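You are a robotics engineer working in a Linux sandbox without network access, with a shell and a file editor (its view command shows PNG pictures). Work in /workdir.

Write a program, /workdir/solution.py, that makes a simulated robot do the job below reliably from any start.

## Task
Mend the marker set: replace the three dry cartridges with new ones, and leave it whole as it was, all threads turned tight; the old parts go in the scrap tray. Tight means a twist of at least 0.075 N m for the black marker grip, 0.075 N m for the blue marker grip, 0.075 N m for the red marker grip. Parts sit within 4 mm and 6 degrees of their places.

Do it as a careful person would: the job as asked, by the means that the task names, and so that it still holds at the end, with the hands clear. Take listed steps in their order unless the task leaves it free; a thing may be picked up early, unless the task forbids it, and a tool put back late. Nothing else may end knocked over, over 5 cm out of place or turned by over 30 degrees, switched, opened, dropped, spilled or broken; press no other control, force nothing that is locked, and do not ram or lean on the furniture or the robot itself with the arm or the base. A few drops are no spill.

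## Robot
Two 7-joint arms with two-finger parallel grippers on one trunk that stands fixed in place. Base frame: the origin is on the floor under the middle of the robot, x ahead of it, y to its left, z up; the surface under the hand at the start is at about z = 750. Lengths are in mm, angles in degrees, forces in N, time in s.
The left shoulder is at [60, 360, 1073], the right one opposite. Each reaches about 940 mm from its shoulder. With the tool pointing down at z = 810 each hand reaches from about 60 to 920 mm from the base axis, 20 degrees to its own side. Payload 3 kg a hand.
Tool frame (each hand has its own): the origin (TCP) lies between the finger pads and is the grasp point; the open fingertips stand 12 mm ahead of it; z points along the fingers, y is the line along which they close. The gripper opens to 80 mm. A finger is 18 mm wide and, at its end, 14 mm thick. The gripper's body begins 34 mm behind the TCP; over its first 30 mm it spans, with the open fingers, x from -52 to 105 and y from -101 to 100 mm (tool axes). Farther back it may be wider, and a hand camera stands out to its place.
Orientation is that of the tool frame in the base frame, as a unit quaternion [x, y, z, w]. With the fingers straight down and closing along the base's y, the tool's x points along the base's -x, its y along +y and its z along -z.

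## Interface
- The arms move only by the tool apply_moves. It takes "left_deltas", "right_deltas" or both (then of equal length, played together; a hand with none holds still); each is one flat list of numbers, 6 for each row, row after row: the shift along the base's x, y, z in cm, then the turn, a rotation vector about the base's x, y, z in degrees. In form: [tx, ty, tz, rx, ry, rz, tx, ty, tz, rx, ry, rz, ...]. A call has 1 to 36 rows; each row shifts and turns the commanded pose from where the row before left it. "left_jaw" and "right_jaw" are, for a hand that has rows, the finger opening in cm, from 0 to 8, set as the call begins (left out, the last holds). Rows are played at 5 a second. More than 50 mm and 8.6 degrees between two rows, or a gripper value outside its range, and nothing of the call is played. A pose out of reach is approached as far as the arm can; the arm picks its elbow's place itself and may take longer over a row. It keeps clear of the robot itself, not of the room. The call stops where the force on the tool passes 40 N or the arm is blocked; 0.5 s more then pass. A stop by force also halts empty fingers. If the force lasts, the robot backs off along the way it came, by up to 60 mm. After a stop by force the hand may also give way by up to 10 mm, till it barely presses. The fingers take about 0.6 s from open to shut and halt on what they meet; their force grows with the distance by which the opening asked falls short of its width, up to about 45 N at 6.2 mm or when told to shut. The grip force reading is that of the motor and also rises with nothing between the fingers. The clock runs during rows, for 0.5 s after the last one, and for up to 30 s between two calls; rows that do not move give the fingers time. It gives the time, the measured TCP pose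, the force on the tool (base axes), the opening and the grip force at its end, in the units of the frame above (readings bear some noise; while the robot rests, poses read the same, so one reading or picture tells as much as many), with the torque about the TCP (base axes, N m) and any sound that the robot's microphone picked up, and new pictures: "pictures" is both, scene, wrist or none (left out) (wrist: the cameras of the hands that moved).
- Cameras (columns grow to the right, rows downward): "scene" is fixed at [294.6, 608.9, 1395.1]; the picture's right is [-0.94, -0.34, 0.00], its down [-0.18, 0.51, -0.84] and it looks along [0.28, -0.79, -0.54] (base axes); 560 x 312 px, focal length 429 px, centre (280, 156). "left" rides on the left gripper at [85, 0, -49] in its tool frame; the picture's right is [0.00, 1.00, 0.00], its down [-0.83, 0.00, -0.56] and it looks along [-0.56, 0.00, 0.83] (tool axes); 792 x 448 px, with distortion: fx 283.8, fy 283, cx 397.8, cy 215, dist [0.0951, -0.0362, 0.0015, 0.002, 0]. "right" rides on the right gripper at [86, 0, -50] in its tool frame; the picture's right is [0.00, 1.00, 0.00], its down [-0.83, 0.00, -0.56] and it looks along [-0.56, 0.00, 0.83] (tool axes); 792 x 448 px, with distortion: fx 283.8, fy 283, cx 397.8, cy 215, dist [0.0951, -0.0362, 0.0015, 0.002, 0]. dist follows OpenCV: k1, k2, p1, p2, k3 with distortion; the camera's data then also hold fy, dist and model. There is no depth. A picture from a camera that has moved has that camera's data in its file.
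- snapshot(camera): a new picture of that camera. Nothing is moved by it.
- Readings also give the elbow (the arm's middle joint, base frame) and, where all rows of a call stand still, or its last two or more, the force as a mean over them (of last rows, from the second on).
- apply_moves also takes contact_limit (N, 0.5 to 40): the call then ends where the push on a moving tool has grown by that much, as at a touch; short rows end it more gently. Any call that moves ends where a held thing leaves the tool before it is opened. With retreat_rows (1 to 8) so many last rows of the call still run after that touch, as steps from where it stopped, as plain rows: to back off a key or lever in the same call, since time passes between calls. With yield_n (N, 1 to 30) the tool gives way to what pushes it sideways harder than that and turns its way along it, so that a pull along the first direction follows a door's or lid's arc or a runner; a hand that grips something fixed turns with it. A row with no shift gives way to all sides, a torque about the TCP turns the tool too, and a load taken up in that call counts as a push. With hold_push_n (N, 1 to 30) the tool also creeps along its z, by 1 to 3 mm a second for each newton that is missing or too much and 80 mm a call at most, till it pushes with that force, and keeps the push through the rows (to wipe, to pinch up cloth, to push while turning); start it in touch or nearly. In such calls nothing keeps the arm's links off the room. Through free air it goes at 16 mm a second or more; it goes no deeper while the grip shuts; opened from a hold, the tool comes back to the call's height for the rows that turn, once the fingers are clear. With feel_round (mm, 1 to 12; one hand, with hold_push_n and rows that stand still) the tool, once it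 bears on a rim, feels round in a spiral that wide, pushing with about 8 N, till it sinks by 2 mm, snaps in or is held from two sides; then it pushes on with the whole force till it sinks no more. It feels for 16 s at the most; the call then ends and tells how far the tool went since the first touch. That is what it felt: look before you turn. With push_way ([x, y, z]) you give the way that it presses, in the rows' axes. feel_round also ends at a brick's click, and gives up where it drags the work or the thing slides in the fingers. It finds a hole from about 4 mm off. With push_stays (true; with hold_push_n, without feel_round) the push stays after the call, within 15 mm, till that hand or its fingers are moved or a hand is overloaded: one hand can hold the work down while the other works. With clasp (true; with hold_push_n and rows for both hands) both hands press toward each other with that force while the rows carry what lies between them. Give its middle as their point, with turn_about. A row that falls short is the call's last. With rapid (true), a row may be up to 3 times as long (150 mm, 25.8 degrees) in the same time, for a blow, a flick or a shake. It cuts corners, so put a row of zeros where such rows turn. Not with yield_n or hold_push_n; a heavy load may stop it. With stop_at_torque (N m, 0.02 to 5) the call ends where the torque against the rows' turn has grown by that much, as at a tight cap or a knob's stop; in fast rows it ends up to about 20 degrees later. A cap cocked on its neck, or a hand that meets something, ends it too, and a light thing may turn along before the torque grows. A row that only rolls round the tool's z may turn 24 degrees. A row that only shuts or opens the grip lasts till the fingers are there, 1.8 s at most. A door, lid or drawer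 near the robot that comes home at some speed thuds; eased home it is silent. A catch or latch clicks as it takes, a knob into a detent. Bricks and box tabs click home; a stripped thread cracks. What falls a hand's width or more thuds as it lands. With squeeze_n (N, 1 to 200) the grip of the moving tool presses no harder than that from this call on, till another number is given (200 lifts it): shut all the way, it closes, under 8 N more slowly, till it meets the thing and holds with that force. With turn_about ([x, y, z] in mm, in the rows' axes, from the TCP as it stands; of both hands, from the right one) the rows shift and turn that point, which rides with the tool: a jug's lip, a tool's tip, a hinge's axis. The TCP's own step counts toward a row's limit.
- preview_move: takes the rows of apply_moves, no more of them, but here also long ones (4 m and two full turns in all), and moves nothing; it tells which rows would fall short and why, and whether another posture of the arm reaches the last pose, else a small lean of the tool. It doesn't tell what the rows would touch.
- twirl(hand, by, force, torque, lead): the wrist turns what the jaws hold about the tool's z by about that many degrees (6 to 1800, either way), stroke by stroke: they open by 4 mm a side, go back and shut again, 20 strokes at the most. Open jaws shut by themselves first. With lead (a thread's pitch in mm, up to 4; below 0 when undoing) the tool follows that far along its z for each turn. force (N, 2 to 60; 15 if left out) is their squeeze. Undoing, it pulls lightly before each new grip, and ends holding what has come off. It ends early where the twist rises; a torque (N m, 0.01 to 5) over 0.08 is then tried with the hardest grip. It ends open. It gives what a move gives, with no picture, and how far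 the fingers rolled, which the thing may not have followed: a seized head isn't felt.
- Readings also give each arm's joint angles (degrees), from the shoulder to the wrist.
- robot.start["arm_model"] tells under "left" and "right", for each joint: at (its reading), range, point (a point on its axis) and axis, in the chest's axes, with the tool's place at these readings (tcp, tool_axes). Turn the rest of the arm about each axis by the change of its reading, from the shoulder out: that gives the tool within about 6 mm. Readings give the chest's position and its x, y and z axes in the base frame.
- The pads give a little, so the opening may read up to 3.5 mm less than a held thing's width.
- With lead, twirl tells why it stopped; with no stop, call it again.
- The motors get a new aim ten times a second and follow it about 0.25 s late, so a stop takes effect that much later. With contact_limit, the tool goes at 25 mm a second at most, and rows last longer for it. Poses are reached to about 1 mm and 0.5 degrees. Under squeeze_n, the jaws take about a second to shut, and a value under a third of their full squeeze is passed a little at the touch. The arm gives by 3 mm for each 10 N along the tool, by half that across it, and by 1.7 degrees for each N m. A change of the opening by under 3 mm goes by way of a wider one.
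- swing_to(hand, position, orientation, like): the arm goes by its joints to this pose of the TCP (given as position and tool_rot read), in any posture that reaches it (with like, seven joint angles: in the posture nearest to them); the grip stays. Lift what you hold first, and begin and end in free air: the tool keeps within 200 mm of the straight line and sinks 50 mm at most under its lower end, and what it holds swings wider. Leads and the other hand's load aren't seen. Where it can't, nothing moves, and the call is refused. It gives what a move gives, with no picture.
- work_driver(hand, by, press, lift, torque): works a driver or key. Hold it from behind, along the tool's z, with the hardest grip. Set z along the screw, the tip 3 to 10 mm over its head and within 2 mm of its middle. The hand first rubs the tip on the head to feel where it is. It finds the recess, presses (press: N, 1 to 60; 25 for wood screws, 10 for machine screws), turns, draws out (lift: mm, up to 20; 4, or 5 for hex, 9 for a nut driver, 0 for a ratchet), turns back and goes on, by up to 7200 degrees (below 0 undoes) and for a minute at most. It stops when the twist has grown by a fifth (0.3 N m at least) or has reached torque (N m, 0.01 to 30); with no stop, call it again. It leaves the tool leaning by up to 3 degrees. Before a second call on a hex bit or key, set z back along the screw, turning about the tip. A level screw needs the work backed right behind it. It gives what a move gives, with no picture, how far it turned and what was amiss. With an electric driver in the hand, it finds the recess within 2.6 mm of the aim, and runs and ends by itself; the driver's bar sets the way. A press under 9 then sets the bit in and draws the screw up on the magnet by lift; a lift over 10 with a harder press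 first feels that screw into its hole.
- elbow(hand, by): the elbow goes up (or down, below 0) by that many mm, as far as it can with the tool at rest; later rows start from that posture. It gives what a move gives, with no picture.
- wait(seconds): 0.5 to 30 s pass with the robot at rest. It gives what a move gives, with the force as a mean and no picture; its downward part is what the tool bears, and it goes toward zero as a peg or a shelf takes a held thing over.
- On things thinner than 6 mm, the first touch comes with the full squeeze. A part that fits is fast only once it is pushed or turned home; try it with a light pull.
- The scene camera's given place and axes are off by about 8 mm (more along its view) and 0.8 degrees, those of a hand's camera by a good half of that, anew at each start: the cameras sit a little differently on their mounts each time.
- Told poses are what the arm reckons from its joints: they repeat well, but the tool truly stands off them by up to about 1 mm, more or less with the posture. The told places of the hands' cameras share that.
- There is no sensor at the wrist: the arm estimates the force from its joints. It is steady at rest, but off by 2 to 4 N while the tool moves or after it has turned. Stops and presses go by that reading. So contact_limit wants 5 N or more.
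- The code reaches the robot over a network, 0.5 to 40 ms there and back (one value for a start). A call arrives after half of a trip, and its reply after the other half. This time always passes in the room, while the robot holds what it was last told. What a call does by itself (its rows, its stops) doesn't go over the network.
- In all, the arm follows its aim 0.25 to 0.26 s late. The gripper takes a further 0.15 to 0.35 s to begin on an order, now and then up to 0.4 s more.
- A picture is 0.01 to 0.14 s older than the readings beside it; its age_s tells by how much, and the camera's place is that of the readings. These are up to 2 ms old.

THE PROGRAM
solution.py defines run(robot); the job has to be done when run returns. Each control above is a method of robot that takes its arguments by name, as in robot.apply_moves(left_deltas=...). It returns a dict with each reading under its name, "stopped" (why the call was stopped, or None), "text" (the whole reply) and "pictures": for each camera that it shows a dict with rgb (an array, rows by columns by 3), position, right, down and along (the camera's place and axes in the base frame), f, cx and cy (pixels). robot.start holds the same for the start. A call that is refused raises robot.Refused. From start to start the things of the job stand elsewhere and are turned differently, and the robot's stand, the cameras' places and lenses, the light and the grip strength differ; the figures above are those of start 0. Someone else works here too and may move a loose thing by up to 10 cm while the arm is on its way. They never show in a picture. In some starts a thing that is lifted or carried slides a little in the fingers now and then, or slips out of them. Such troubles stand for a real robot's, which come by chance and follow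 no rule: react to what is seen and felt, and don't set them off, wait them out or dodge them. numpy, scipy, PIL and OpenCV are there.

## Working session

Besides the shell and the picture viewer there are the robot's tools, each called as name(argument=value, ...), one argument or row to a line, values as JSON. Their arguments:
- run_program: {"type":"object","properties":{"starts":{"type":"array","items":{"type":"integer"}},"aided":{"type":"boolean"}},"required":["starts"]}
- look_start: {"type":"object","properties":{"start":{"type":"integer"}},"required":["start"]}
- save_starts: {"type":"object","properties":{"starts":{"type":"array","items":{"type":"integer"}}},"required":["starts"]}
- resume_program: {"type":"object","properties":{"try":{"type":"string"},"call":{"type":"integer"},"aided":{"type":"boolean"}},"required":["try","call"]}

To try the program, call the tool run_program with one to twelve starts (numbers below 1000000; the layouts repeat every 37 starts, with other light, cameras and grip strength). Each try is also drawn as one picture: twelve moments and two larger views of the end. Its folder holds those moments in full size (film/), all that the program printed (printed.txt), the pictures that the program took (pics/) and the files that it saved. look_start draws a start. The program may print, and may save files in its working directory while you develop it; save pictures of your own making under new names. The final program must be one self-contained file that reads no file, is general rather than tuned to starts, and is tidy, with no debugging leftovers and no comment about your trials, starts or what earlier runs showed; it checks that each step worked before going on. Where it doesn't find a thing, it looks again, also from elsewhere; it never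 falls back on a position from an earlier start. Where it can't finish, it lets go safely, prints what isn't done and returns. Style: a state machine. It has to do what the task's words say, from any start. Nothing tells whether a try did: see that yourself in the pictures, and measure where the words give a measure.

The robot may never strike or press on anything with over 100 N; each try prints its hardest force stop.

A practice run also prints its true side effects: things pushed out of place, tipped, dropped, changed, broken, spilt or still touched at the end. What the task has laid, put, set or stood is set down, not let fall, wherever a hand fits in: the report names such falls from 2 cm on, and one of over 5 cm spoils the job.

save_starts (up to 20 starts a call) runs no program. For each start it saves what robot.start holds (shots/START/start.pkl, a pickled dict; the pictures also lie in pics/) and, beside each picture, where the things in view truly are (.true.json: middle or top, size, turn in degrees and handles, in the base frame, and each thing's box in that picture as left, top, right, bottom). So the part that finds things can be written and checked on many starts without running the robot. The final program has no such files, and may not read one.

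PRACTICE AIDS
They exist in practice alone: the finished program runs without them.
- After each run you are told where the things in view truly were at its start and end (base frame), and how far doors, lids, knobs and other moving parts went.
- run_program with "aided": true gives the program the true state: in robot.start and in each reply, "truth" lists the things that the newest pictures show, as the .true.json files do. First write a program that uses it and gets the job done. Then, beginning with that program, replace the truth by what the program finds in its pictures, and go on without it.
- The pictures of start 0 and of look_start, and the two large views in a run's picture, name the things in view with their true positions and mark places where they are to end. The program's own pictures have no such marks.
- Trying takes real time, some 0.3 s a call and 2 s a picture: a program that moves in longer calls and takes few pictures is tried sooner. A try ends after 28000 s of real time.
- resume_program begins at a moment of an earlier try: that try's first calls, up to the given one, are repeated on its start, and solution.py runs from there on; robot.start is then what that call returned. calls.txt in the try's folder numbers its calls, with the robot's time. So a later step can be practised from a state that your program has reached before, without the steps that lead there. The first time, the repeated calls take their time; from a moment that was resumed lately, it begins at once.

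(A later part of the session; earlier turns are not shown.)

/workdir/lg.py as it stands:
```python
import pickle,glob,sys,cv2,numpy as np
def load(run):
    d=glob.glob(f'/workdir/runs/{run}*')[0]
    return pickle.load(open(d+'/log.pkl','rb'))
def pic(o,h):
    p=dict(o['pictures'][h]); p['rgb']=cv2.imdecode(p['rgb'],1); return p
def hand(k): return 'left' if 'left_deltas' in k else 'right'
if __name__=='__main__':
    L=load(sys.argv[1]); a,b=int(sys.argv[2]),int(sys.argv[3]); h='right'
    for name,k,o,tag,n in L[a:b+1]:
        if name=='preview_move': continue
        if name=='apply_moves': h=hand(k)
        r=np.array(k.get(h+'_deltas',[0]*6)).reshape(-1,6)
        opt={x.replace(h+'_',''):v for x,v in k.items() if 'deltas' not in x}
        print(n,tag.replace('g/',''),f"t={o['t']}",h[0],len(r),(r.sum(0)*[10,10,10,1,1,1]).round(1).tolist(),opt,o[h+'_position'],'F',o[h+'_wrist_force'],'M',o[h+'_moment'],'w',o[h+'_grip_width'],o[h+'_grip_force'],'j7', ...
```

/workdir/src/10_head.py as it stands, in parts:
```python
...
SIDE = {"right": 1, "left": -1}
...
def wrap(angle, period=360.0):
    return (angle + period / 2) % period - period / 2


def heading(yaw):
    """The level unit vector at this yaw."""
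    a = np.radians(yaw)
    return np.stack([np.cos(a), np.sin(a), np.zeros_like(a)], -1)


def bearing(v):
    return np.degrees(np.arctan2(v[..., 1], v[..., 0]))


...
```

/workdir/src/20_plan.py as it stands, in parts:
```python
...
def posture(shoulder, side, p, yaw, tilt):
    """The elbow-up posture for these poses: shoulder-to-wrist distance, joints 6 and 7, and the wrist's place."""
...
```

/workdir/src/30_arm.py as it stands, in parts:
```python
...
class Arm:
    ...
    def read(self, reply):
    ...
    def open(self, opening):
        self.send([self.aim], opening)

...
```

```bash
cd /workdir && cat > aimerr.py <<'EOF'
import sys
from lg import *
exec(open('src/10_head.py').read()); exec(open('src/20_plan.py').read())
np.set_printoptions(precision=1,suppress=True,linewidth=220)
L=load(sys.argv[1]); a,b=int(sys.argv[2]),int(sys.argv[3])
aim={h:[np.array(L[0][2][h+'_position']),Rotation.from_quat(L[0][2][h+'_tool_rot'])] for h in SIDE}
for name,k,o,tag,n in L[1:]:
    if name!='apply_moves': continue
    h=hand(k); r=np.array(k[h+'_deltas']).reshape(-1,6)
    p=np.array(o[h+'_position']); R=Rotation.from_quat(o[h+'_tool_rot'])
    if o['stopped']:
        d=r[:,:3].sum(0)*10; d/=np.linalg.norm(d); aim[h][0]=aim[h][0]+d*((p-aim[h][0])@d)
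    else:
        for x in r: aim[h][0]=aim[h][0]+x[:3]*10; aim[h][1]=Rotation.from_rotvec(x[3:],degrees=True)*aim[h][1]
    A=R.as_matrix(); j=o[h+'_joint angles']; sh=np.array([60,-360*SIDE[h],1073.])
    rough=bearing(p-sh)-SIDE[h]*j[6]; yaw=rough+wrap(bearing(A[:,1])-90-rough); tilt=np.degrees(np.arctan2(A[:,2]@heading(yaw),-A[2,2]))
    q=posture(sh,SIDE[h],p,yaw,tilt)
    if a<=n<=b: print(n,tag[-28:],h[0],p,f'y{yaw:.0f} t{tilt:.0f}','err',p-aim[h][0],(R*aim[h][1].inv()).as_rotvec(degrees=True),'J',np.round(j).astype(int).tolist(),f'model {q.stretch:.0f} {q.bend:.0f} {q.roll:.0f}','STOP' if o['stopped'] else '')
EOF
python3 aimerr.py 012_start1 170 216; python3 aimerr.py 012_start2 112 140; grep PREVIEW runs/012_start2/printed.txt | head -1; python3 -c "
from lg import *
L=load('012_start2'); print(L[139][2]['text'])
import collections
for r in ['012_start6']:
    L=load(r); A=[];y=[];t=0
    for name,k,o,tag,n in L[1:]:
        dt=o.get('t',t)-t; t=o.get('t',t); A.append([1,dt,bool(o.get('pictures')),name=='preview_move']); y.append(o['real'])
    print(np.linalg.lstsq(np.array(A,float),np.array(y),rcond=None)[0])
"
```

```text
170 black:scrap/feel r [815.2 -82.6 797.1] y67 t22 err [ 0.1 -0.5  3. ] [ 0.3 -0.4  0.2] J [-6, 70, 37, 67, -24, 39, -44] model 678 40 -68 
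171 black:scrap/let_go r [815.5 -82.7 796.1] y67 t22 err [ 0.4 -0.6  2. ] [-0.2 -0.3  0.1] J [-6, 70, 37, 66, -24, 40, -44] model 679 40 -67 
172 black:scrap/move r [815.  -82.2 916.8] y67 t22 err [-0.1 -0.1  2.7] [-0.2 -0.3  0.1] J [-8, 58, 40, 70, -21, 47, -43] model 670 48 -63 
173 black:scrap/find r [815.3 -82.2 916.4] y67 t22 err [ 0.2 -0.1  2.3] [-0.2 -0.3  0.1] J [-8, 58, 40, 70, -21, 47, -43] model 670 48 -63 
175 d:fetch/take/use/travel/move r [ 380.  -420.4 1101.7] y0 t0 err [ 0.  -0.4  1.7] [-0.  -0.2  0.1] J [-46, -49, 29, 151, 23, 75, -32] model 334 70 -11 
177 red:fetch/take/travel/move l [833.5 188.8 886.9] y-30 t5 err [-2.4 -2.9  0.1] [ 0.2  0.2 -0.2] J [6, 56, 10, 60, -8, 60, -15] model 689 59 -19 
178 red:fetch/take/travel l [833.4 189.  886.6] y-30 t5 err [-2.5 -2.7 -0.2] [ 0.2  0.2 -0.2] J [6, 56, 10, 60, -8, 60, -15] model 689 59 -19 
179 red:fetch/take/find l [833.4 189.  886.6] y-30 t5 err [-2.5 -2.7 -0.2] [ 0.2  0.2 -0.2] J [6, 56, 10, 60, -8, 60, -15] model 689 59 -19 
180 red:fetch/take/move l [832.7 189.5 870. ] y-30 t5 err [-3.2 -2.2  0.2] [ 0.2  0.2 -0.2] J [6, 57, 10, 61, -8, 58, -15] model 688 58 -19 
181 red:fetch/take/feel l [832.6 189.6 841.9] y-30 t5 err [-3.3 -2.1  0.1] [ 0.2  0.2 -0.2] J [6, 60, 10, 60, -8, 56, -15] model 688 56 -19 
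182 red:fetch/take l [832.6 189.6 841.9] y-30 t5 err [-3.3 -2.1  0.1] [ 0.2  0.2 -0.2] J [6, 60, 10, 61, -8, 56, -15] model 688 56 -19 
183 red:fetch/move l [833.3 189.7 886.7] y-30 t5 err [-2.6 -2.  -0.1] [ 0.2  0.2 -0.2] J [6, 56, 10, 61, -8, 60, -15] model 688 59 -19 
185 red:insert/travel/move l [727.6  37.2 954.3] y9 t5 err [-3.3 -2.5  0.1] [ 0.   0.3 -0.4] J [23, 39, 4, 79, -6, 58, 39] model 645 58 37 
186 red:insert l [727.6  37.3 954.3] y9 t5 err [-3.3 -2.4  0.1] [ 0.   0.3 -0.4] J [23, 39, 4, 79, -6, 58, 39] model 645 58 37 
187 red:insert/move l [726.7  36.9 924.2] y9 t5 err [-2.5 -2.1 -0.3] [ 0.   0.3 -0.4] J [24, 41, 4, 81, -6, 55, 39] model 642 55 38 
188 red:insert l [726.7  36.9 924.4] y9 t5 err [-2.5 -2.1 -0.1] [ 0.   0.3 -0.4] J [24, 41, 4, 81, -6, 55, 39] model 642 55 38 
189 red:insert/feel l [726.7  36.7 904.6] y9 t5 err [-2.5 -2.3  0.1] [ 0.   0.3 -0.4] J [24, 43, 4, 81, -7, 53, 40] model 640 53 38 
190 red:insert/feel l [726.3  36.4 848. ] y9 t5 err [-2.9 -2.6 -0.5] [ 0.   0.3 -0.4] J [24, 48, 3, 81, -7, 48, 40] model 640 47 38 
191 red:insert/let_go l [726.4  36.5 848.1] y10 t5 err [-2.8 -2.5 -0.4] [ 0.   0.3 -0.1] J [24, 48, 3, 81, -7, 48, 40] model 640 48 39 
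192 red:insert/move l [726.   36.3 891.1] y10 t5 err [-3.2 -2.7 -0.4] [ 0.   0.3 -0.1] J [24, 44, 3, 81, -7, 52, 40] model 640 51 38 
193 red:insert/find l [726.1  36.2 891.6] y10 t5 err [-3.1 -2.8  0.1] [ 0.   0.3 -0.1] J [24, 44, 3, 81, -7, 52, 40] model 640 51 38 
195 blue:fetch/take/travel/move l [822.6 232.4 886.5] y-10 t5 err [-3.3 -1.3 -0.3] [-0.1  0.4  0. ] J [5, 51, 6, 70, -6, 55, 2] model 669 55 -1 
196 blue:fetch/take/travel l [822.6 232.3 886.5] y-10 t5 err [-3.3 -1.4 -0.3] [-0.1  0.4  0. ] J [5, 51, 6, 70, -6, 55, 2] model 669 55 -1 
197 blue:fetch/take/find l [822.6 232.3 886.5] y-10 t5 err [-3.3 -1.4 -0.3] [-0.1  0.4  0. ] J [5, 51, 6, 70, -6, 55, 2] model 669 55 -1 
198 blue:fetch/take/move l [822.8 232.  870.1] y-10 t5 err [-3.1 -1.7  0.3] [-0.1  0.3  0. ] J [5, 52, 6, 70, -6, 54, 2] model 669 53 -1 
199 blue:fetch/take/feel l [822.6 231.6 841.5] y-10 t5 err [-3.3 -2.1 -0.3] [-0.1  0.4  0. ] J [5, 55, 6, 70, -6, 52, 2] model 670 51 -1 
200 blue:fetch/take l [822.7 231.7 841.5] y-10 t5 err [-3.2 -2.  -0.3] [-0.1  0.4  0. ] J [5, 55, 6, 70, -6, 51, 2] model 670 51 -1 
201 blue:fetch/move l [822.6 232.2 886.3] y-10 t5 err [-3.3 -1.5 -0.5] [-0.1  0.4  0. ] J [5, 51, 6, 70, -6, 55, 2] model 669 55 -1 
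203 blue:insert/travel/move l [728.3  95.4 954.2] y10 t4 err [-2.6 -2.3 -0. ] [-0.   0.5 -0.2] J [17, 35, 6, 87, -7, 55, 36] model 623 55 33 
204 blue:insert l [728.4  95.3 954.2] y10 t5 err [-2.5 -2.4 -0. ] [ 0.1  0.4 -0.2] J [17, 35, 6, 87, -7, 55, 36] model 623 55 33 
205 blue:insert/move l [726.   94.5 924.2] y10 t5 err [-3.  -2.6 -0.2] [ 0.1  0.4 -0.2] J [17, 37, 6, 89, -8, 51, 36] model 618 51 34 
206 blue:insert l [726.   94.6 924.5] y10 t5 err [-3.  -2.5  0.1] [ 0.1  0.4 -0.2] J [17, 37, 6, 89, -8, 51, 36] model 618 51 34 
207 blue:insert/feel l [726.1  94.7 903.9] y10 t5 err [-2.9 -2.4 -0.5] [ 0.1  0.4 -0.2] J [18, 38, 6, 89, -8, 49, 36] model 616 49 34 
208 blue:insert/feel l [726.4  94.4 848.2] y10 t5 err [-2.6 -2.7 -0.2] [ 0.1  0.4 -0.3] J [18, 43, 5, 89, -8, 44, 37] model 616 44 34 
209 blue:insert/let_go l [726.4  94.4 848. ] y10 t5 err [-2.6 -2.7 -0.4] [ 0.1  0.4 -0.3] J [18, 43, 5, 89, -8, 44, 37] model 616 44 34 
210 blue:insert/move l [726.1  95.4 890.6] y10 t5 err [-2.9 -1.7 -0.8] [ 0.1  0.4 -0.2] J [18, 39, 5, 89, -8, 48, 36] model 615 48 34 
211 blue:insert/find l [726.2  95.2 891. ] y10 t5 err [-2.8 -1.9 -0.4] [ 0.1  0.4 -0.2] J [18, 39, 5, 89, -8, 48, 36] model 616 48 34 
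213 black:fetch/take/travel/move l [842.2 147.8 886.3] y-20 t9 err [-2.7 -1.9 -0.5] [ 0.2  0.4 -0.1] J [9, 58, 11, 60, -10, 54, -1] model 690 54 -6 
214 black:fetch/take/travel l [842.2 147.7 886.3] y-20 t9 err [-2.7 -2.  -0.5] [ 0.2  0.4 -0.1] J [9, 58, 11, 60, -10, 54, -1] model 690 54 -6 
215 black:fetch/take/find l [842.2 147.6 886.4] y-20 t9 err [-2.7 -2.1 -0.4] [ 0.2  0.4 -0.1] J [9, 58, 11, 60, -10, 54, -1] model 690 54 -6 
216 black:fetch/take/move l [843.2 147.1 870.5] y-20 t10 err [-2.7 -2.6  0.7] [ 0.2  0.3 -0.1] J [9, 59, 11, 59, -10, 53, -1] model 691 53 -6 
112 black:park/move l [618.9  50.4 804.9] y-0 t-0 err [-2.4  1.1  1.5] [ 0.2  0.1 -0.2] J [9, 40, 21, 105, -22, 39, 42] model 555 36 29 
113 black:park/feel l [619.9  50.7 789.5] y-0 t-0 err [-1.4  1.4  0. ] [ 0.2  0.2 -0.1] J [10, 42, 20, 105, -22, 38, 43] model 558 35 29 STOP
114 black:park/feel l [619.8  50.6 792.2] y-0 t-0 err [-1.5  1.3 -0.3] [ 0.2  0.2 -0.2] J [10, 42, 20, 105, -22, 38, 43] model 557 35 29 
115 black:park/feel l [620.   50.4 789.5] y-0 t-0 err [-1.3  1.1  0. ] [ 0.2  0.2 -0.2] J [10, 42, 20, 105, -22, 38, 43] model 558 35 29 STOP
116 black:park/let_go l [619.5  50.6 789.4] y-0 t-0 err [-1.8  1.3 -0.1] [ 0.2  0.2 -0.2] J [10, 42, 20, 105, -22, 38, 43] model 557 35 29 
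117 black:park/move l [618.9  51.  884.7] y-0 t-0 err [-2.4  1.7 -0.3] [ 0.2  0.2 -0.1] J [7, 31, 24, 106, -17, 46, 40] model 552 44 29 
118 black:park/find l [619.   50.8 884.7] y-0 t-0 err [-2.3  1.5 -0.3] [ 0.2  0.2 -0.2] J [7, 31, 24, 106, -17, 46, 40] model 552 44 29 
120 ed:pull/take/use/travel/move l [ 378.9  421.4 1100.3] y-0 t-0 err [-1.1  1.4  0.3] [ 0.2  0.1 -0.2] J [-15, -42, 4, 152, 3, 70, -14] model 334 70 -11 
122 red:pull/take/travel/move r [ 677.4 -111.9  891.4] y-100 t-70 err [-1.6  1.1  0.5] [ 0.   0.2 -0.2] J [-128, -48, 130, 111, 116, 88, 45] model 542 62 39 
123 red:pull/take/travel r [ 677.6 -112.   891. ] y-100 t-70 err [-1.4  1.   0.1] [ 0.   0.2 -0.2] J [-128, -48, 130, 111, 116, 88, 45] model 542 62 39 
124 red:pull/take/find r [ 677.6 -112.   891. ] y-100 t-70 err [-1.4  1.   0.1] [ 0.   0.2 -0.2] J [-128, -48, 130, 111, 116, 88, 45] model 542 62 39 
125 red:pull/take/move r [ 678.4 -111.9  874.5] y-100 t-70 err [-1.6  1.1  0.6] [ 0.   0.1 -0. ] J [-129, -50, 131, 110, 117, 89, 44] model 547 63 38 
126 red:pull/take/feel r [ 678.7 -112.3  846.5] y-100 t-70 err [-1.3  0.7  0.6] [ 0.   0.1 -0. ] J [-130, -54, 132, 108, 119, 89, 42] model 553 63 35 
127 red:pull/take r [ 678.7 -112.3  846.4] y-100 t-70 err [-1.3  0.7  0.5] [ 0.   0.1 -0. ] J [-130, -54, 132, 108, 119, 89, 42] model 553 63 35 
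128 red:pull/move r [ 678.6 -112.4  931.4] y-100 t-70 err [-1.4  0.6  0.5] [ 0.   0.2 -0.2] J [-126, -44, 127, 112, 113, 87, 47] model 537 62 43 
130 red:scrap/travel/move r [ 790.7 -244.9  902.5] y90 t6 err [-2.3  0.5  0.1] [-0.1  0.1 -0.4] J [-138, -59, 126, 75, 54, 71, -106] model 650 57 -86 
131 red:scrap r [ 790.8 -244.9  902.7] y90 t6 err [-2.2  0.5  0.3] [-0.1  0.1 -0.4] J [-138, -59, 126, 75, 54, 71, -106] model 650 57 -86 
133 red:scrap/travel/move r [ 790.6 -242.9  903.8] y105 t6 err [-2.6  0.4  0.2] [-0.2  0.1 -0.2] J [-139, -59, 127, 73, 52, 73, -119] model 656 60 -100 
134 red:scrap/move r [ 790.8 -243.1  815. ] y105 t6 err [-2.4  0.2  1.4] [-0.2 -0.1 -0.3] J [-141, -66, 131, 72, 56, 66, -121] model 657 53 -101 
135 red:scrap/feel r [ 790.8 -242.3  783.7] y105 t6 err [-2.4  1.   0.1] [-0.2  0.1 -0.3] J [-142, -69, 132, 70, 57, 64, -121] model 660 50 -101 
136 red:scrap/let_go r [ 790.7 -242.5  783.6] y105 t6 err [-2.5  0.8 -0. ] [-0.2  0.1 -0.3] J [-142, -69, 132, 70, 57, 64, -121] model 660 50 -101 
137 red:scrap/move r [ 790.7 -242.1  903.8] y105 t6 err [-2.5  1.2  0.2] [-0.2  0.1 -0.3] J [-139, -59, 128, 73, 51, 72, -119] model 656 60 -100 
138 red:scrap/find r [ 790.8 -242.2  903.8] y105 t6 err [-2.4  1.1  0.2] [-0.2  0.1 -0.3] J [-139, -59, 128, 73, 51, 73, -119] model 656 60 -100 
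  #139 blue:pull/take/travel PREVIEW right hand would fall short: row 15, 16, 17, 18 (row 15: joint 6 at its end (1 is at the shoulder); short by 4.0 mm and 2.0 degrees; no clear posture reaches the last pose from here; it does with the 
right hand would fall short: row 15, 16, 17, 18 (row 15: joint 6 at its end (1 is at the shoulder); short by 4.0 mm and 2.0 degrees; no clear posture reaches the last pose from here; it does with the tool turned by [5.0, 2.0, 14.0] degrees about the base axes)
[0.42161986 1.29385938 0.50608573 0.04461185]
```

```bash
cd /workdir && python3 lg.py 012_start19 255 335 | cut -c1-230
```

```text
255 red:tighten/screw/stroke t=367.6 l 2 [0.0, 0.0, 0.0, 0.0, 0.0, 0.0] {'squeeze_n': 26.0, 'jaw': 0.0} [728.5, 38.3, 864.9] F [1.2, -0.3, 0.7] M [0.0, 0.22, -0.05] w 21.4 26.1 j7 82.5 
256 red:tighten/screw/stroke t=370.5 l 12 [0.0, 0.0, -1.4, 0.0, 0.0, -260.0] {} [727.9, 37.9, 863.6] F [9.0, 0.3, -6.4] M [0.56, 1.14, -0.18] w 21.3 26.6 j7 -157.9 
257 red:tighten/screw/stroke t=371.8 l 1 [0.0, 0.0, 0.0, 0.0, 0.0, 0.0] {'jaw': 3.3} [728.0, 38.0, 863.6] F [9.2, -0.1, -6.3] M [0.65, 1.27, -0.27] w 33.3 0.1 j7 -157.8 
258 red:tighten/screw/stroke t=374.7 l 12 [0.0, 0.0, 0.0, 0.0, 0.0, 260.0] {} [728.4, 37.8, 863.8] F [0.3, 0.2, 0.9] M [-0.11, 0.1, -0.19] w 33.3 0.1 j7 82.9 
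259 red:tighten/screw/stroke t=376.1 l 2 [0.0, 0.0, 0.0, 0.0, 0.0, 0.0] {'squeeze_n': 26.0, 'jaw': 0.0} [728.2, 38.5, 863.4] F [0.2, 0.3, 0.1] M [-0.01, 0.21, -0.16] w 21.3 25.8 j7 82.8 
260 red:tighten/screw/stroke t=379.1 l 12 [0.0, 0.0, -1.2, 0.0, 0.0, -260.0] {} [727.8, 37.7, 862.3] F [9.2, -0.3, -6.9] M [-0.05, 1.17, 0.01] w 21.4 25.6 j7 -157.7 
261 red:tighten/stroke t=380.5 l 1 [0.0, 0.0, 0.0, 0.0, 0.0, 0.0] {'jaw': 3.3} [727.8, 38.0, 862.2] F [8.3, 1.2, -5.9] M [0.37, 1.08, -0.16] w 33.5 0.0 j7 -157.7 
262 red:tighten/stroke t=382.4 l 7 [0.0, 0.0, 0.0, 0.0, 0.0, 146.8] {} [728.4, 38.3, 862.8] F [5.7, 1.2, -3.9] M [0.21, 0.73, -0.23] w 33.5 0.0 j7 -20.5 
263 red:tighten/stroke t=383.7 l 2 [0.0, 0.0, 0.0, 0.0, 0.0, 0.0] {'squeeze_n': 40.0, 'jaw': 0.0} [727.9, 38.1, 861.7] F [4.3, 0.6, -5.0] M [0.0, 0.62, -0.31] w 21.4 25.9 j7 -20.6 
264 red:tighten/stroke t=386.1 l 9 [0.0, 0.0, 0.0, 0.0, 0.0, -36.0] {} [728.0, 37.9, 861.8] F [7.6, 0.2, -4.5] M [0.19, 1.04, -0.06] w 21.4 26.0 j7 -53.8 
265 red:tighten t=387.1 l 1 [0, 0, 0, 0, 0, 0] {'seconds': 0.5} [728.0, 38.0, 861.8] F [7.1, 0.3, -4.8] M [0.21, 0.99, -0.09] w 21.4 26.1 j7 -53.7 
266 red:tighten t=388.1 l 1 [0, 0, 0, 0, 0, 0] {'seconds': 0.5} [728.0, 38.0, 861.7] F [7.4, 0.6, -4.8] M [0.16, 1.04, -0.07] w 21.4 25.7 j7 -53.7 
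267 red:tighten t=389.1 l 1 [0, 0, 0, 0, 0, 0] {'seconds': 0.5} [728.0, 38.0, 861.7] F [7.3, 0.4, -4.9] M [0.18, 1.02, -0.04] w 21.4 25.1 j7 -53.7 
268 red:tighten t=390.2 l 1 [0.0, 0.0, 0.0, 0.0, 0.0, 0.0] {'jaw': 3.3} [728.0, 38.0, 861.7] F [7.3, 0.4, -5.2] M [0.27, 0.99, -0.28] w 33.5 0.1 j7 -54.2 
269 red:tighten t=391.2 l 1 [0, 0, 0, 0, 0, 0] {'seconds': 0.5} [728.0, 38.0, 861.8] F [7.5, 0.1, -5.1] M [0.31, 1.07, -0.31] w 33.5 0.0 j7 -54.2 
270 red:tighten t=392.2 l 1 [0, 0, 0, 0, 0, 0] {'seconds': 0.5} [728.1, 38.0, 861.7] F [7.2, 0.2, -5.0] M [0.26, 1.06, -0.3] w 33.5 0.0 j7 -54.2 
271 red:tighten t=393.2 l 1 [0, 0, 0, 0, 0, 0] {'seconds': 0.5} [728.0, 38.0, 861.8] F [7.4, 0.4, -5.0] M [0.2, 1.04, -0.31] w 33.5 0.0 j7 -54.2 
272 red:tighten/stroke t=395.4 l 2 [0.0, 0.0, 0.0, 0.0, 0.0, 0.0] {'squeeze_n': 9.0, 'jaw': 0.0} [728.1, 38.0, 861.8] F [7.6, 0.9, -4.7] M [0.23, 1.06, -0.35] w 21.8 7.8 j7 -54.1 
273 red:tighten/stroke t=396.1 l 1 [0.0, 0.0, 0.0, 0.0, 0.0, 6.0] {} [728.2, 38.4, 861.5] F [6.9, 1.2, -3.8] M [0.36, 1.05, -0.35] w 21.8 7.6 j7 -48.4 
274 red:tighten t=397.0 l 1 [0.0, 0.0, 0.0, 0.0, 0.0, 0.0] {'jaw': 3.3} [728.1, 38.3, 861.8] F [6.0, 0.7, -5.8] M [0.29, 0.88, -0.16] w 32.8 0.1 j7 -48.4 
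275 red:tighten/move t=397.9 l 2 [0.0, 0.0, 60.0, 0.0, 0.0, -6.0] {} [728.2, 38.5, 921.9] F [6.8, 1.5, -5.8] M [0.25, 1.01, -0.21] w 32.8 0.0 j7 -54.8 
276 red:tighten/find t=398.6 l 1 [0.0, 0.0, 0.0, 0.0, 0.0, 0.0] {'pictures': 'wrist'} [727.9, 37.9, 922.1] F [7.1, 1.2, -5.5] M [0.32, 1.04, -0.31] w 32.8 0.0 j7 -54.8 
278 blue:pick/take/travel/move t=402.5 l 16 [-69.0, 40.0, -36.9, 0.0, 0.0, 110.0] {} [659.7, 78.4, 885.0] F [2.5, 1.4, -0.7] M [-0.1, 0.31, -0.13] w 32.8 0.1 j7 46.9 
279 blue:pick/take/find t=403.2 l 1 [0.0, 0.0, 0.0, 0.0, 0.0, 0.0] {'pictures': 'wrist'} [659.5, 78.7, 884.8] F [2.3, 1.5, -1.8] M [-0.09, 0.4, -0.14] w 32.8 0.0 j7 46.8 
280 blue:pick/take/move t=404.2 l 2 [0.0, 0.0, -46.5, 0.0, 0.0, 0.0] {} [659.3, 78.3, 838.7] F [1.9, 0.1, -0.4] M [0.17, 0.35, -0.07] w 32.8 0.1 j7 47.1 
281 blue:pick/take/feel t=406.7 l 5 [0.0, 0.0, -50.0, 0.0, 0.0, 0.0] {'contact_limit': 5} [659.6, 78.7, 789.0] F [0.2, 1.0, -0.3] M [-0.3, -0.06, -0.12] w 32.8 0.1 j7 47.3 
282 blue:pick/take t=408.1 l 2 [0.0, 0.0, 0.0, 0.0, 0.0, 0.0] {'squeeze_n': 26.0, 'jaw': 0.0} [659.6, 78.7, 788.9] F [0.2, 0.1, -0.4] M [-0.08, 0.15, -0.11] w 21.1 25.9 j7 47.7 
284 blue:fit/travel/move t=411.9 l 15 [69.0, 18.0, 128.4, 0.0, 0.0, -80.0] {} [728.8, 96.9, 917.2] F [3.4, 0.8, -4.1] M [-0.15, 0.54, -0.3] w 21.1 25.9 j7 -31.4 
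285 blue:fit t=412.6 l 1 [0.0, 0.0, 0.0, 0.0, 0.0, 0.0] {'pictures': 'wrist'} [728.7, 96.9, 916.8] F [3.3, 0.9, -4.1] M [-0.12, 0.57, -0.4] w 21.1 25.6 j7 -31.4 
286 blue:fit/move t=413.3 l 1 [0.0, 0.0, -17.0, 0.0, 0.0, 0.0] {} [728.7, 96.9, 899.9] F [4.2, 0.1, -4.5] M [0.25, 0.65, -0.1] w 21.1 26.2 j7 -30.4 
287 blue:fit/feel t=416.0 l 10 [0.0, 0.0, -38.0, 0.0, 0.0, 0.0] {'contact_limit': 5} [727.8, 96.2, 866.3] F [0.1, -1.1, 2.4] M [-0.05, -0.15, 0.0] w 21.1 25.6 j7 -29.9 STOP
288 blue:fit/feel t=416.7 l 1 [0.0, 0.0, 3.0, 0.0, 0.0, 0.0] {} [727.8, 96.5, 869.6] F [-0.4, -0.4, 0.5] M [-0.04, -0.07, -0.01] w 21.1 25.7 j7 -29.9 
289 blue:fit/feel t=418.3 l 4 [0.0, 0.0, -7.4, 0.0, 0.0, 0.0] {'contact_limit': 5} [728.2, 95.6, 866.1] F [-0.6, 1.4, -1.0] M [-0.14, -0.16, 0.02] w 21.1 26.4 j7 -29.9 STOP
290 blue:fit/let_go t=419.4 l 1 [0.0, 0.0, 0.0, 0.0, 0.0, 0.0] {'jaw': 3.3} [728.4, 96.6, 866.1] F [-0.1, 0.3, -0.4] M [0.08, 0.06, -0.02] w 33.0 0.1 j7 -29.9 
291 blue:fit/move t=420.3 l 2 [0.0, 0.0, 57.8, 0.0, 0.0, 0.0] {} [728.6, 97.0, 923.2] F [0.7, 0.4, -0.4] M [-0.16, -0.17, -0.2] w 33.0 0.2 j7 -30.8 
293 blue:tighten/take/travel/move t=422.5 l 8 [0.0, 0.0, 0.1, 0.0, 0.0, 123.4] {} [728.4, 96.3, 923.8] F [-4.9, -0.9, 4.5] M [-0.25, -0.59, -0.19] w 33.0 0.0 j7 83.7 
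294 blue:tighten/take/find t=423.2 l 1 [0.0, 0.0, 0.0, 0.0, 0.0, 0.0] {'pictures': 'wrist'} [728.4, 96.3, 923.8] F [-6.1, -0.8, 4.7] M [-0.3, -0.74, -0.13] w 33.0 0.0 j7 83.5 
295 blue:tighten/take/move t=424.0 l 1 [0.0, 0.0, -8.0, 0.0, 0.0, 0.0] {} [728.4, 96.3, 915.6] F [-5.6, 0.9, 4.2] M [-0.66, -0.59, 0.14] w 33.0 0.1 j7 83.5 
296 blue:tighten/take/feel t=426.5 l 5 [0.0, 0.0, -50.0, 0.0, 0.0, 0.0] {'contact_limit': 5} [728.3, 96.5, 866.2] F [0.3, -0.4, 1.1] M [0.14, -0.17, -0.09] w 33.0 0.1 j7 83.3 
297 blue:tighten/take t=427.8 l 2 [0.0, 0.0, 0.0, 0.0, 0.0, 0.0] {'squeeze_n': 26.0, 'jaw': 0.0} [728.3, 96.5, 865.9] F [0.6, -0.1, 0.3] M [0.13, -0.22, -0.21] w 21.0 26.0 j7 83.3 
298 blue:tighten/screw/stroke t=430.8 l 12 [0.0, 0.0, -1.4, 0.0, 0.0, -260.0] {} [728.4, 96.3, 864.6] F [8.2, -2.7, -6.5] M [0.49, 0.78, -0.23] w 21.0 25.8 j7 -156.0 
299 blue:tighten/screw/stroke t=432.2 l 1 [0.0, 0.0, 0.0, 0.0, 0.0, 0.0] {'jaw': 3.3} [728.5, 96.5, 864.7] F [9.2, -0.6, -6.5] M [0.66, 0.75, -0.31] w 33.0 0.1 j7 -156.0 
300 blue:tighten/screw/stroke t=435.1 l 12 [0.0, 0.0, 0.0, 0.0, 0.0, 260.0] {} [728.5, 96.5, 865.0] F [0.4, -0.5, -0.3] M [0.18, -0.14, -0.29] w 33.0 0.0 j7 83.2 
301 blue:tighten/screw/stroke t=436.4 l 2 [0.0, 0.0, 0.0, 0.0, 0.0, 0.0] {'squeeze_n': 26.0, 'jaw': 0.0} [728.4, 97.0, 864.1] F [-0.2, 0.3, 0.2] M [0.14, -0.29, -0.09] w 21.4 26.3 j7 82.5 
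302 blue:tighten/screw/stroke t=439.4 l 12 [0.0, 0.0, -1.4, 0.0, 0.0, -260.0] {} [728.5, 96.3, 863.6] F [8.8, -0.8, -6.2] M [0.38, 0.9, -0.16] w 21.4 26.5 j7 -155.9 
303 blue:tighten/screw/stroke t=440.5 l 1 [0.0, 0.0, 0.0, 0.0, 0.0, 0.0] {'jaw': 3.3} [728.6, 96.8, 863.7] F [8.5, 1.2, -6.3] M [0.49, 1.11, -0.39] w 33.3 0.2 j7 -155.8 
304 blue:tighten/screw/stroke t=443.4 l 12 [0.0, 0.0, 0.0, 0.0, 0.0, 260.0] {} [728.1, 97.4, 862.9] F [1.3, -0.4, 0.3] M [0.16, 0.01, -0.14] w 33.3 0.1 j7 83.6 
305 blue:tighten/screw/stroke t=444.9 l 2 [0.0, 0.0, 0.0, 0.0, 0.0, 0.0] {'squeeze_n': 26.0, 'jaw': 0.0} [728.0, 97.1, 863.0] F [0.4, -1.2, 0.2] M [0.26, -0.05, -0.13] w 21.4 26.6 j7 83.4 
306 blue:tighten/screw/stroke t=447.8 l 12 [0.0, 0.0, -1.2, 0.0, 0.0, -260.0] {} [728.6, 95.9, 862.4] F [8.4, -3.0, -5.1] M [0.53, 1.08, -0.16] w 21.6 25.5 j7 -155.6 
307 blue:tighten/stroke t=449.3 l 1 [0.0, 0.0, 0.0, 0.0, 0.0, 0.0] {'jaw': 3.3} [728.9, 96.9, 862.4] F [8.8, 0.7, -4.8] M [0.51, 0.94, -0.38] w 33.5 0.0 j7 -155.7 
308 blue:tighten/stroke t=451.2 l 7 [0.0, 0.0, 0.0, 0.0, 0.0, 142.6] {} [728.3, 96.0, 862.0] F [5.6, -1.0, -4.3] M [0.55, 0.67, -0.22] w 33.5 0.0 j7 -24.1 
309 blue:tighten/stroke t=452.5 l 2 [0.0, 0.0, 0.0, 0.0, 0.0, 0.0] {'squeeze_n': 40.0, 'jaw': 0.0} [728.4, 97.0, 862.1] F [6.6, -0.4, -4.2] M [0.43, 0.69, -0.27] w 21.3 26.1 j7 -24.1 
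310 blue:tighten/stroke t=454.8 l 9 [0.0, 0.0, 0.0, 0.0, 0.0, -36.0] {} [728.0, 96.7, 862.1] F [7.9, -0.7, -5.6] M [0.56, 0.9, -0.28] w 21.1 26.0 j7 -56.5 
311 blue:tighten t=455.8 l 1 [0, 0, 0, 0, 0, 0] {'seconds': 0.5} [728.0, 96.7, 862.1] F [8.2, -0.3, -5.2] M [0.51, 0.83, -0.25] w 21.1 25.9 j7 -56.4 
312 blue:tighten t=456.8 l 1 [0, 0, 0, 0, 0, 0] {'seconds': 0.5} [728.0, 96.7, 862.1] F [8.4, -0.3, -5.6] M [0.52, 0.85, -0.27] w 21.1 26.0 j7 -56.4 
313 blue:tighten t=457.8 l 1 [0, 0, 0, 0, 0, 0] {'seconds': 0.5} [728.0, 96.7, 862.1] F [8.3, -0.2, -5.7] M [0.52, 0.79, -0.21] w 21.1 25.9 j7 -56.4 
314 blue:tighten t=459.0 l 1 [0.0, 0.0, 0.0, 0.0, 0.0, 0.0] {'jaw': 3.3} [728.0, 96.7, 862.1] F [7.8, -0.2, -5.2] M [0.49, 0.76, -0.33] w 33.0 0.1 j7 -56.4 
315 blue:tighten t=460.0 l 1 [0, 0, 0, 0, 0, 0] {'seconds': 0.5} [727.9, 96.7, 862.0] F [7.7, -0.3, -5.1] M [0.49, 0.71, -0.33] w 33.0 0.1 j7 -56.4 
316 blue:tighten t=461.0 l 1 [0, 0, 0, 0, 0, 0] {'seconds': 0.5} [727.9, 96.7, 862.0] F [7.4, -0.9, -5.0] M [0.58, 0.67, -0.31] w 33.0 0.0 j7 -56.4 
317 blue:tighten t=462.0 l 1 [0, 0, 0, 0, 0, 0] {'seconds': 0.5} [727.9, 96.7, 862.1] F [7.7, -0.6, -4.8] M [0.64, 0.63, -0.32] w 33.0 0.0 j7 -56.4 
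318 blue:tighten/screw/stroke t=463.9 l 7 [0.0, 0.0, 0.0, 0.0, 0.0, 153.4] {} [728.1, 96.7, 862.2] F [0.4, -0.2, -0.6] M [0.19, -0.11, -0.01] w 33.0 0.0 j7 83.3 
319 blue:tighten/screw/stroke t=465.2 l 2 [0.0, 0.0, 0.0, 0.0, 0.0, 0.0] {'squeeze_n': 26.0, 'jaw': 0.0} [728.1, 96.7, 862.2] F [-0.5, -0.3, 0.2] M [0.13, -0.26, -0.13] w 21.1 25.6 j7 82.9 
320 blue:tighten/screw/stroke t=468.1 l 12 [0.0, 0.0, 0.0, 0.0, 0.0, -260.0] {} [728.2, 95.9, 862.5] F [8.6, -2.8, -6.5] M [0.6, 0.83, -0.04] w 21.6 26.5 j7 -155.7 
321 blue:tighten/stroke t=469.2 l 1 [0.0, 0.0, 0.0, 0.0, 0.0, 0.0] {'jaw': 3.3} [728.4, 96.6, 862.5] F [9.1, 0.5, -5.6] M [0.52, 0.98, -0.16] w 33.5 0.1 j7 -155.9 
322 blue:tighten/stroke t=471.2 l 7 [0.0, 0.0, 0.0, 0.0, 0.0, 142.6] {} [728.6, 96.7, 862.0] F [6.1, -1.4, -3.9] M [0.54, 0.57, -0.13] w 33.5 0.0 j7 -23.6 
323 blue:tighten/stroke t=472.5 l 2 [0.0, 0.0, 0.0, 0.0, 0.0, 0.0] {'squeeze_n': 40.0, 'jaw': 0.0} [728.4, 96.4, 862.2] F [5.7, -0.7, -3.4] M [0.28, 0.61, -0.21] w 21.3 26.0 j7 -24.0 
324 blue:tighten/stroke t=474.8 l 9 [0.0, 0.0, 0.0, 0.0, 0.0, -36.0] {} [728.1, 96.7, 862.2] F [6.5, -0.9, -4.5] M [0.57, 0.7, -0.11] w 21.1 26.2 j7 -56.9 
325 blue:tighten t=475.8 l 1 [0, 0, 0, 0, 0, 0] {'seconds': 0.5} [728.0, 96.6, 862.1] F [6.5, -0.6, -4.5] M [0.48, 0.74, -0.14] w 21.1 25.8 j7 -56.9 
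326 blue:tighten t=476.8 l 1 [0, 0, 0, 0, 0, 0] {'seconds': 0.5} [728.0, 96.6, 862.1] F [6.6, -0.6, -4.5] M [0.51, 0.77, -0.11] w 21.1 25.9 j7 -56.9 
327 blue:tighten t=477.8 l 1 [0, 0, 0, 0, 0, 0] {'seconds': 0.5} [728.0, 96.6, 862.1] F [6.5, -0.6, -4.6] M [0.49, 0.77, -0.09] w 21.1 26.0 j7 -56.9 
328 blue:tighten t=479.3 l 1 [0.0, 0.0, 0.0, 0.0, 0.0, 0.0] {'jaw': 3.3} [728.0, 96.5, 862.1] F [7.5, 0.1, -4.3] M [0.39, 0.77, -0.22] w 33.0 0.1 j7 -56.9 
329 blue:tighten t=480.3 l 1 [0, 0, 0, 0, 0, 0] {'seconds': 0.5} [728.0, 96.6, 862.1] F [7.3, 0.3, -4.5] M [0.39, 0.71, -0.23] w 33.0 0.2 j7 -56.9 
330 blue:tighten t=481.3 l 1 [0, 0, 0, 0, 0, 0] {'seconds': 0.5} [728.0, 96.6, 862.1] F [7.8, 0.4, -4.3] M [0.39, 0.74, -0.23] w 33.0 0.2 j7 -56.9 
331 blue:tighten t=482.3 l 1 [0, 0, 0, 0, 0, 0] {'seconds': 0.5} [728.0, 96.6, 862.1] F [7.6, -0.3, -4.3] M [0.46, 0.7, -0.27] w 33.0 0.0 j7 -56.9 
332 blue:tighten/screw/stroke t=484.2 l 7 [0.0, 0.0, 0.0, 0.0, 0.0, 153.4] {} [728.6, 96.5, 862.0] F [1.2, 0.0, 0.0] M [0.05, 0.18, -0.23] w 33.0 0.0 j7 83.4 
333 blue:tighten/screw/stroke t=485.5 l 2 [0.0, 0.0, 0.0, 0.0, 0.0, 0.0] {'squeeze_n': 26.0, 'jaw': 0.0} [728.6, 96.6, 862.0] F [1.0, -0.1, -0.4] M [0.19, 0.08, -0.2] w 21.1 26.0 j7 82.9 
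334 blue:tighten/screw/stroke t=488.4 l 12 [0.0, 0.0, 0.0, 0.0, 0.0, -260.0] {} [728.4, 95.7, 862.5] F [8.7, -2.6, -6.2] M [0.41, 0.92, 0.0] w 21.6 26.0 j7 -155.5 
335 blue:tighten/stroke t=489.9 l 1 [0.0, 0.0, 0.0, 0.0, 0.0, 0.0] {'jaw': 3.3} [728.3, 96.8, 861.5] F [9.8, 0.2, -6.3] M [0.55, 1.04, -0.24] w 33.5 0.1 j7 -155.5 
```

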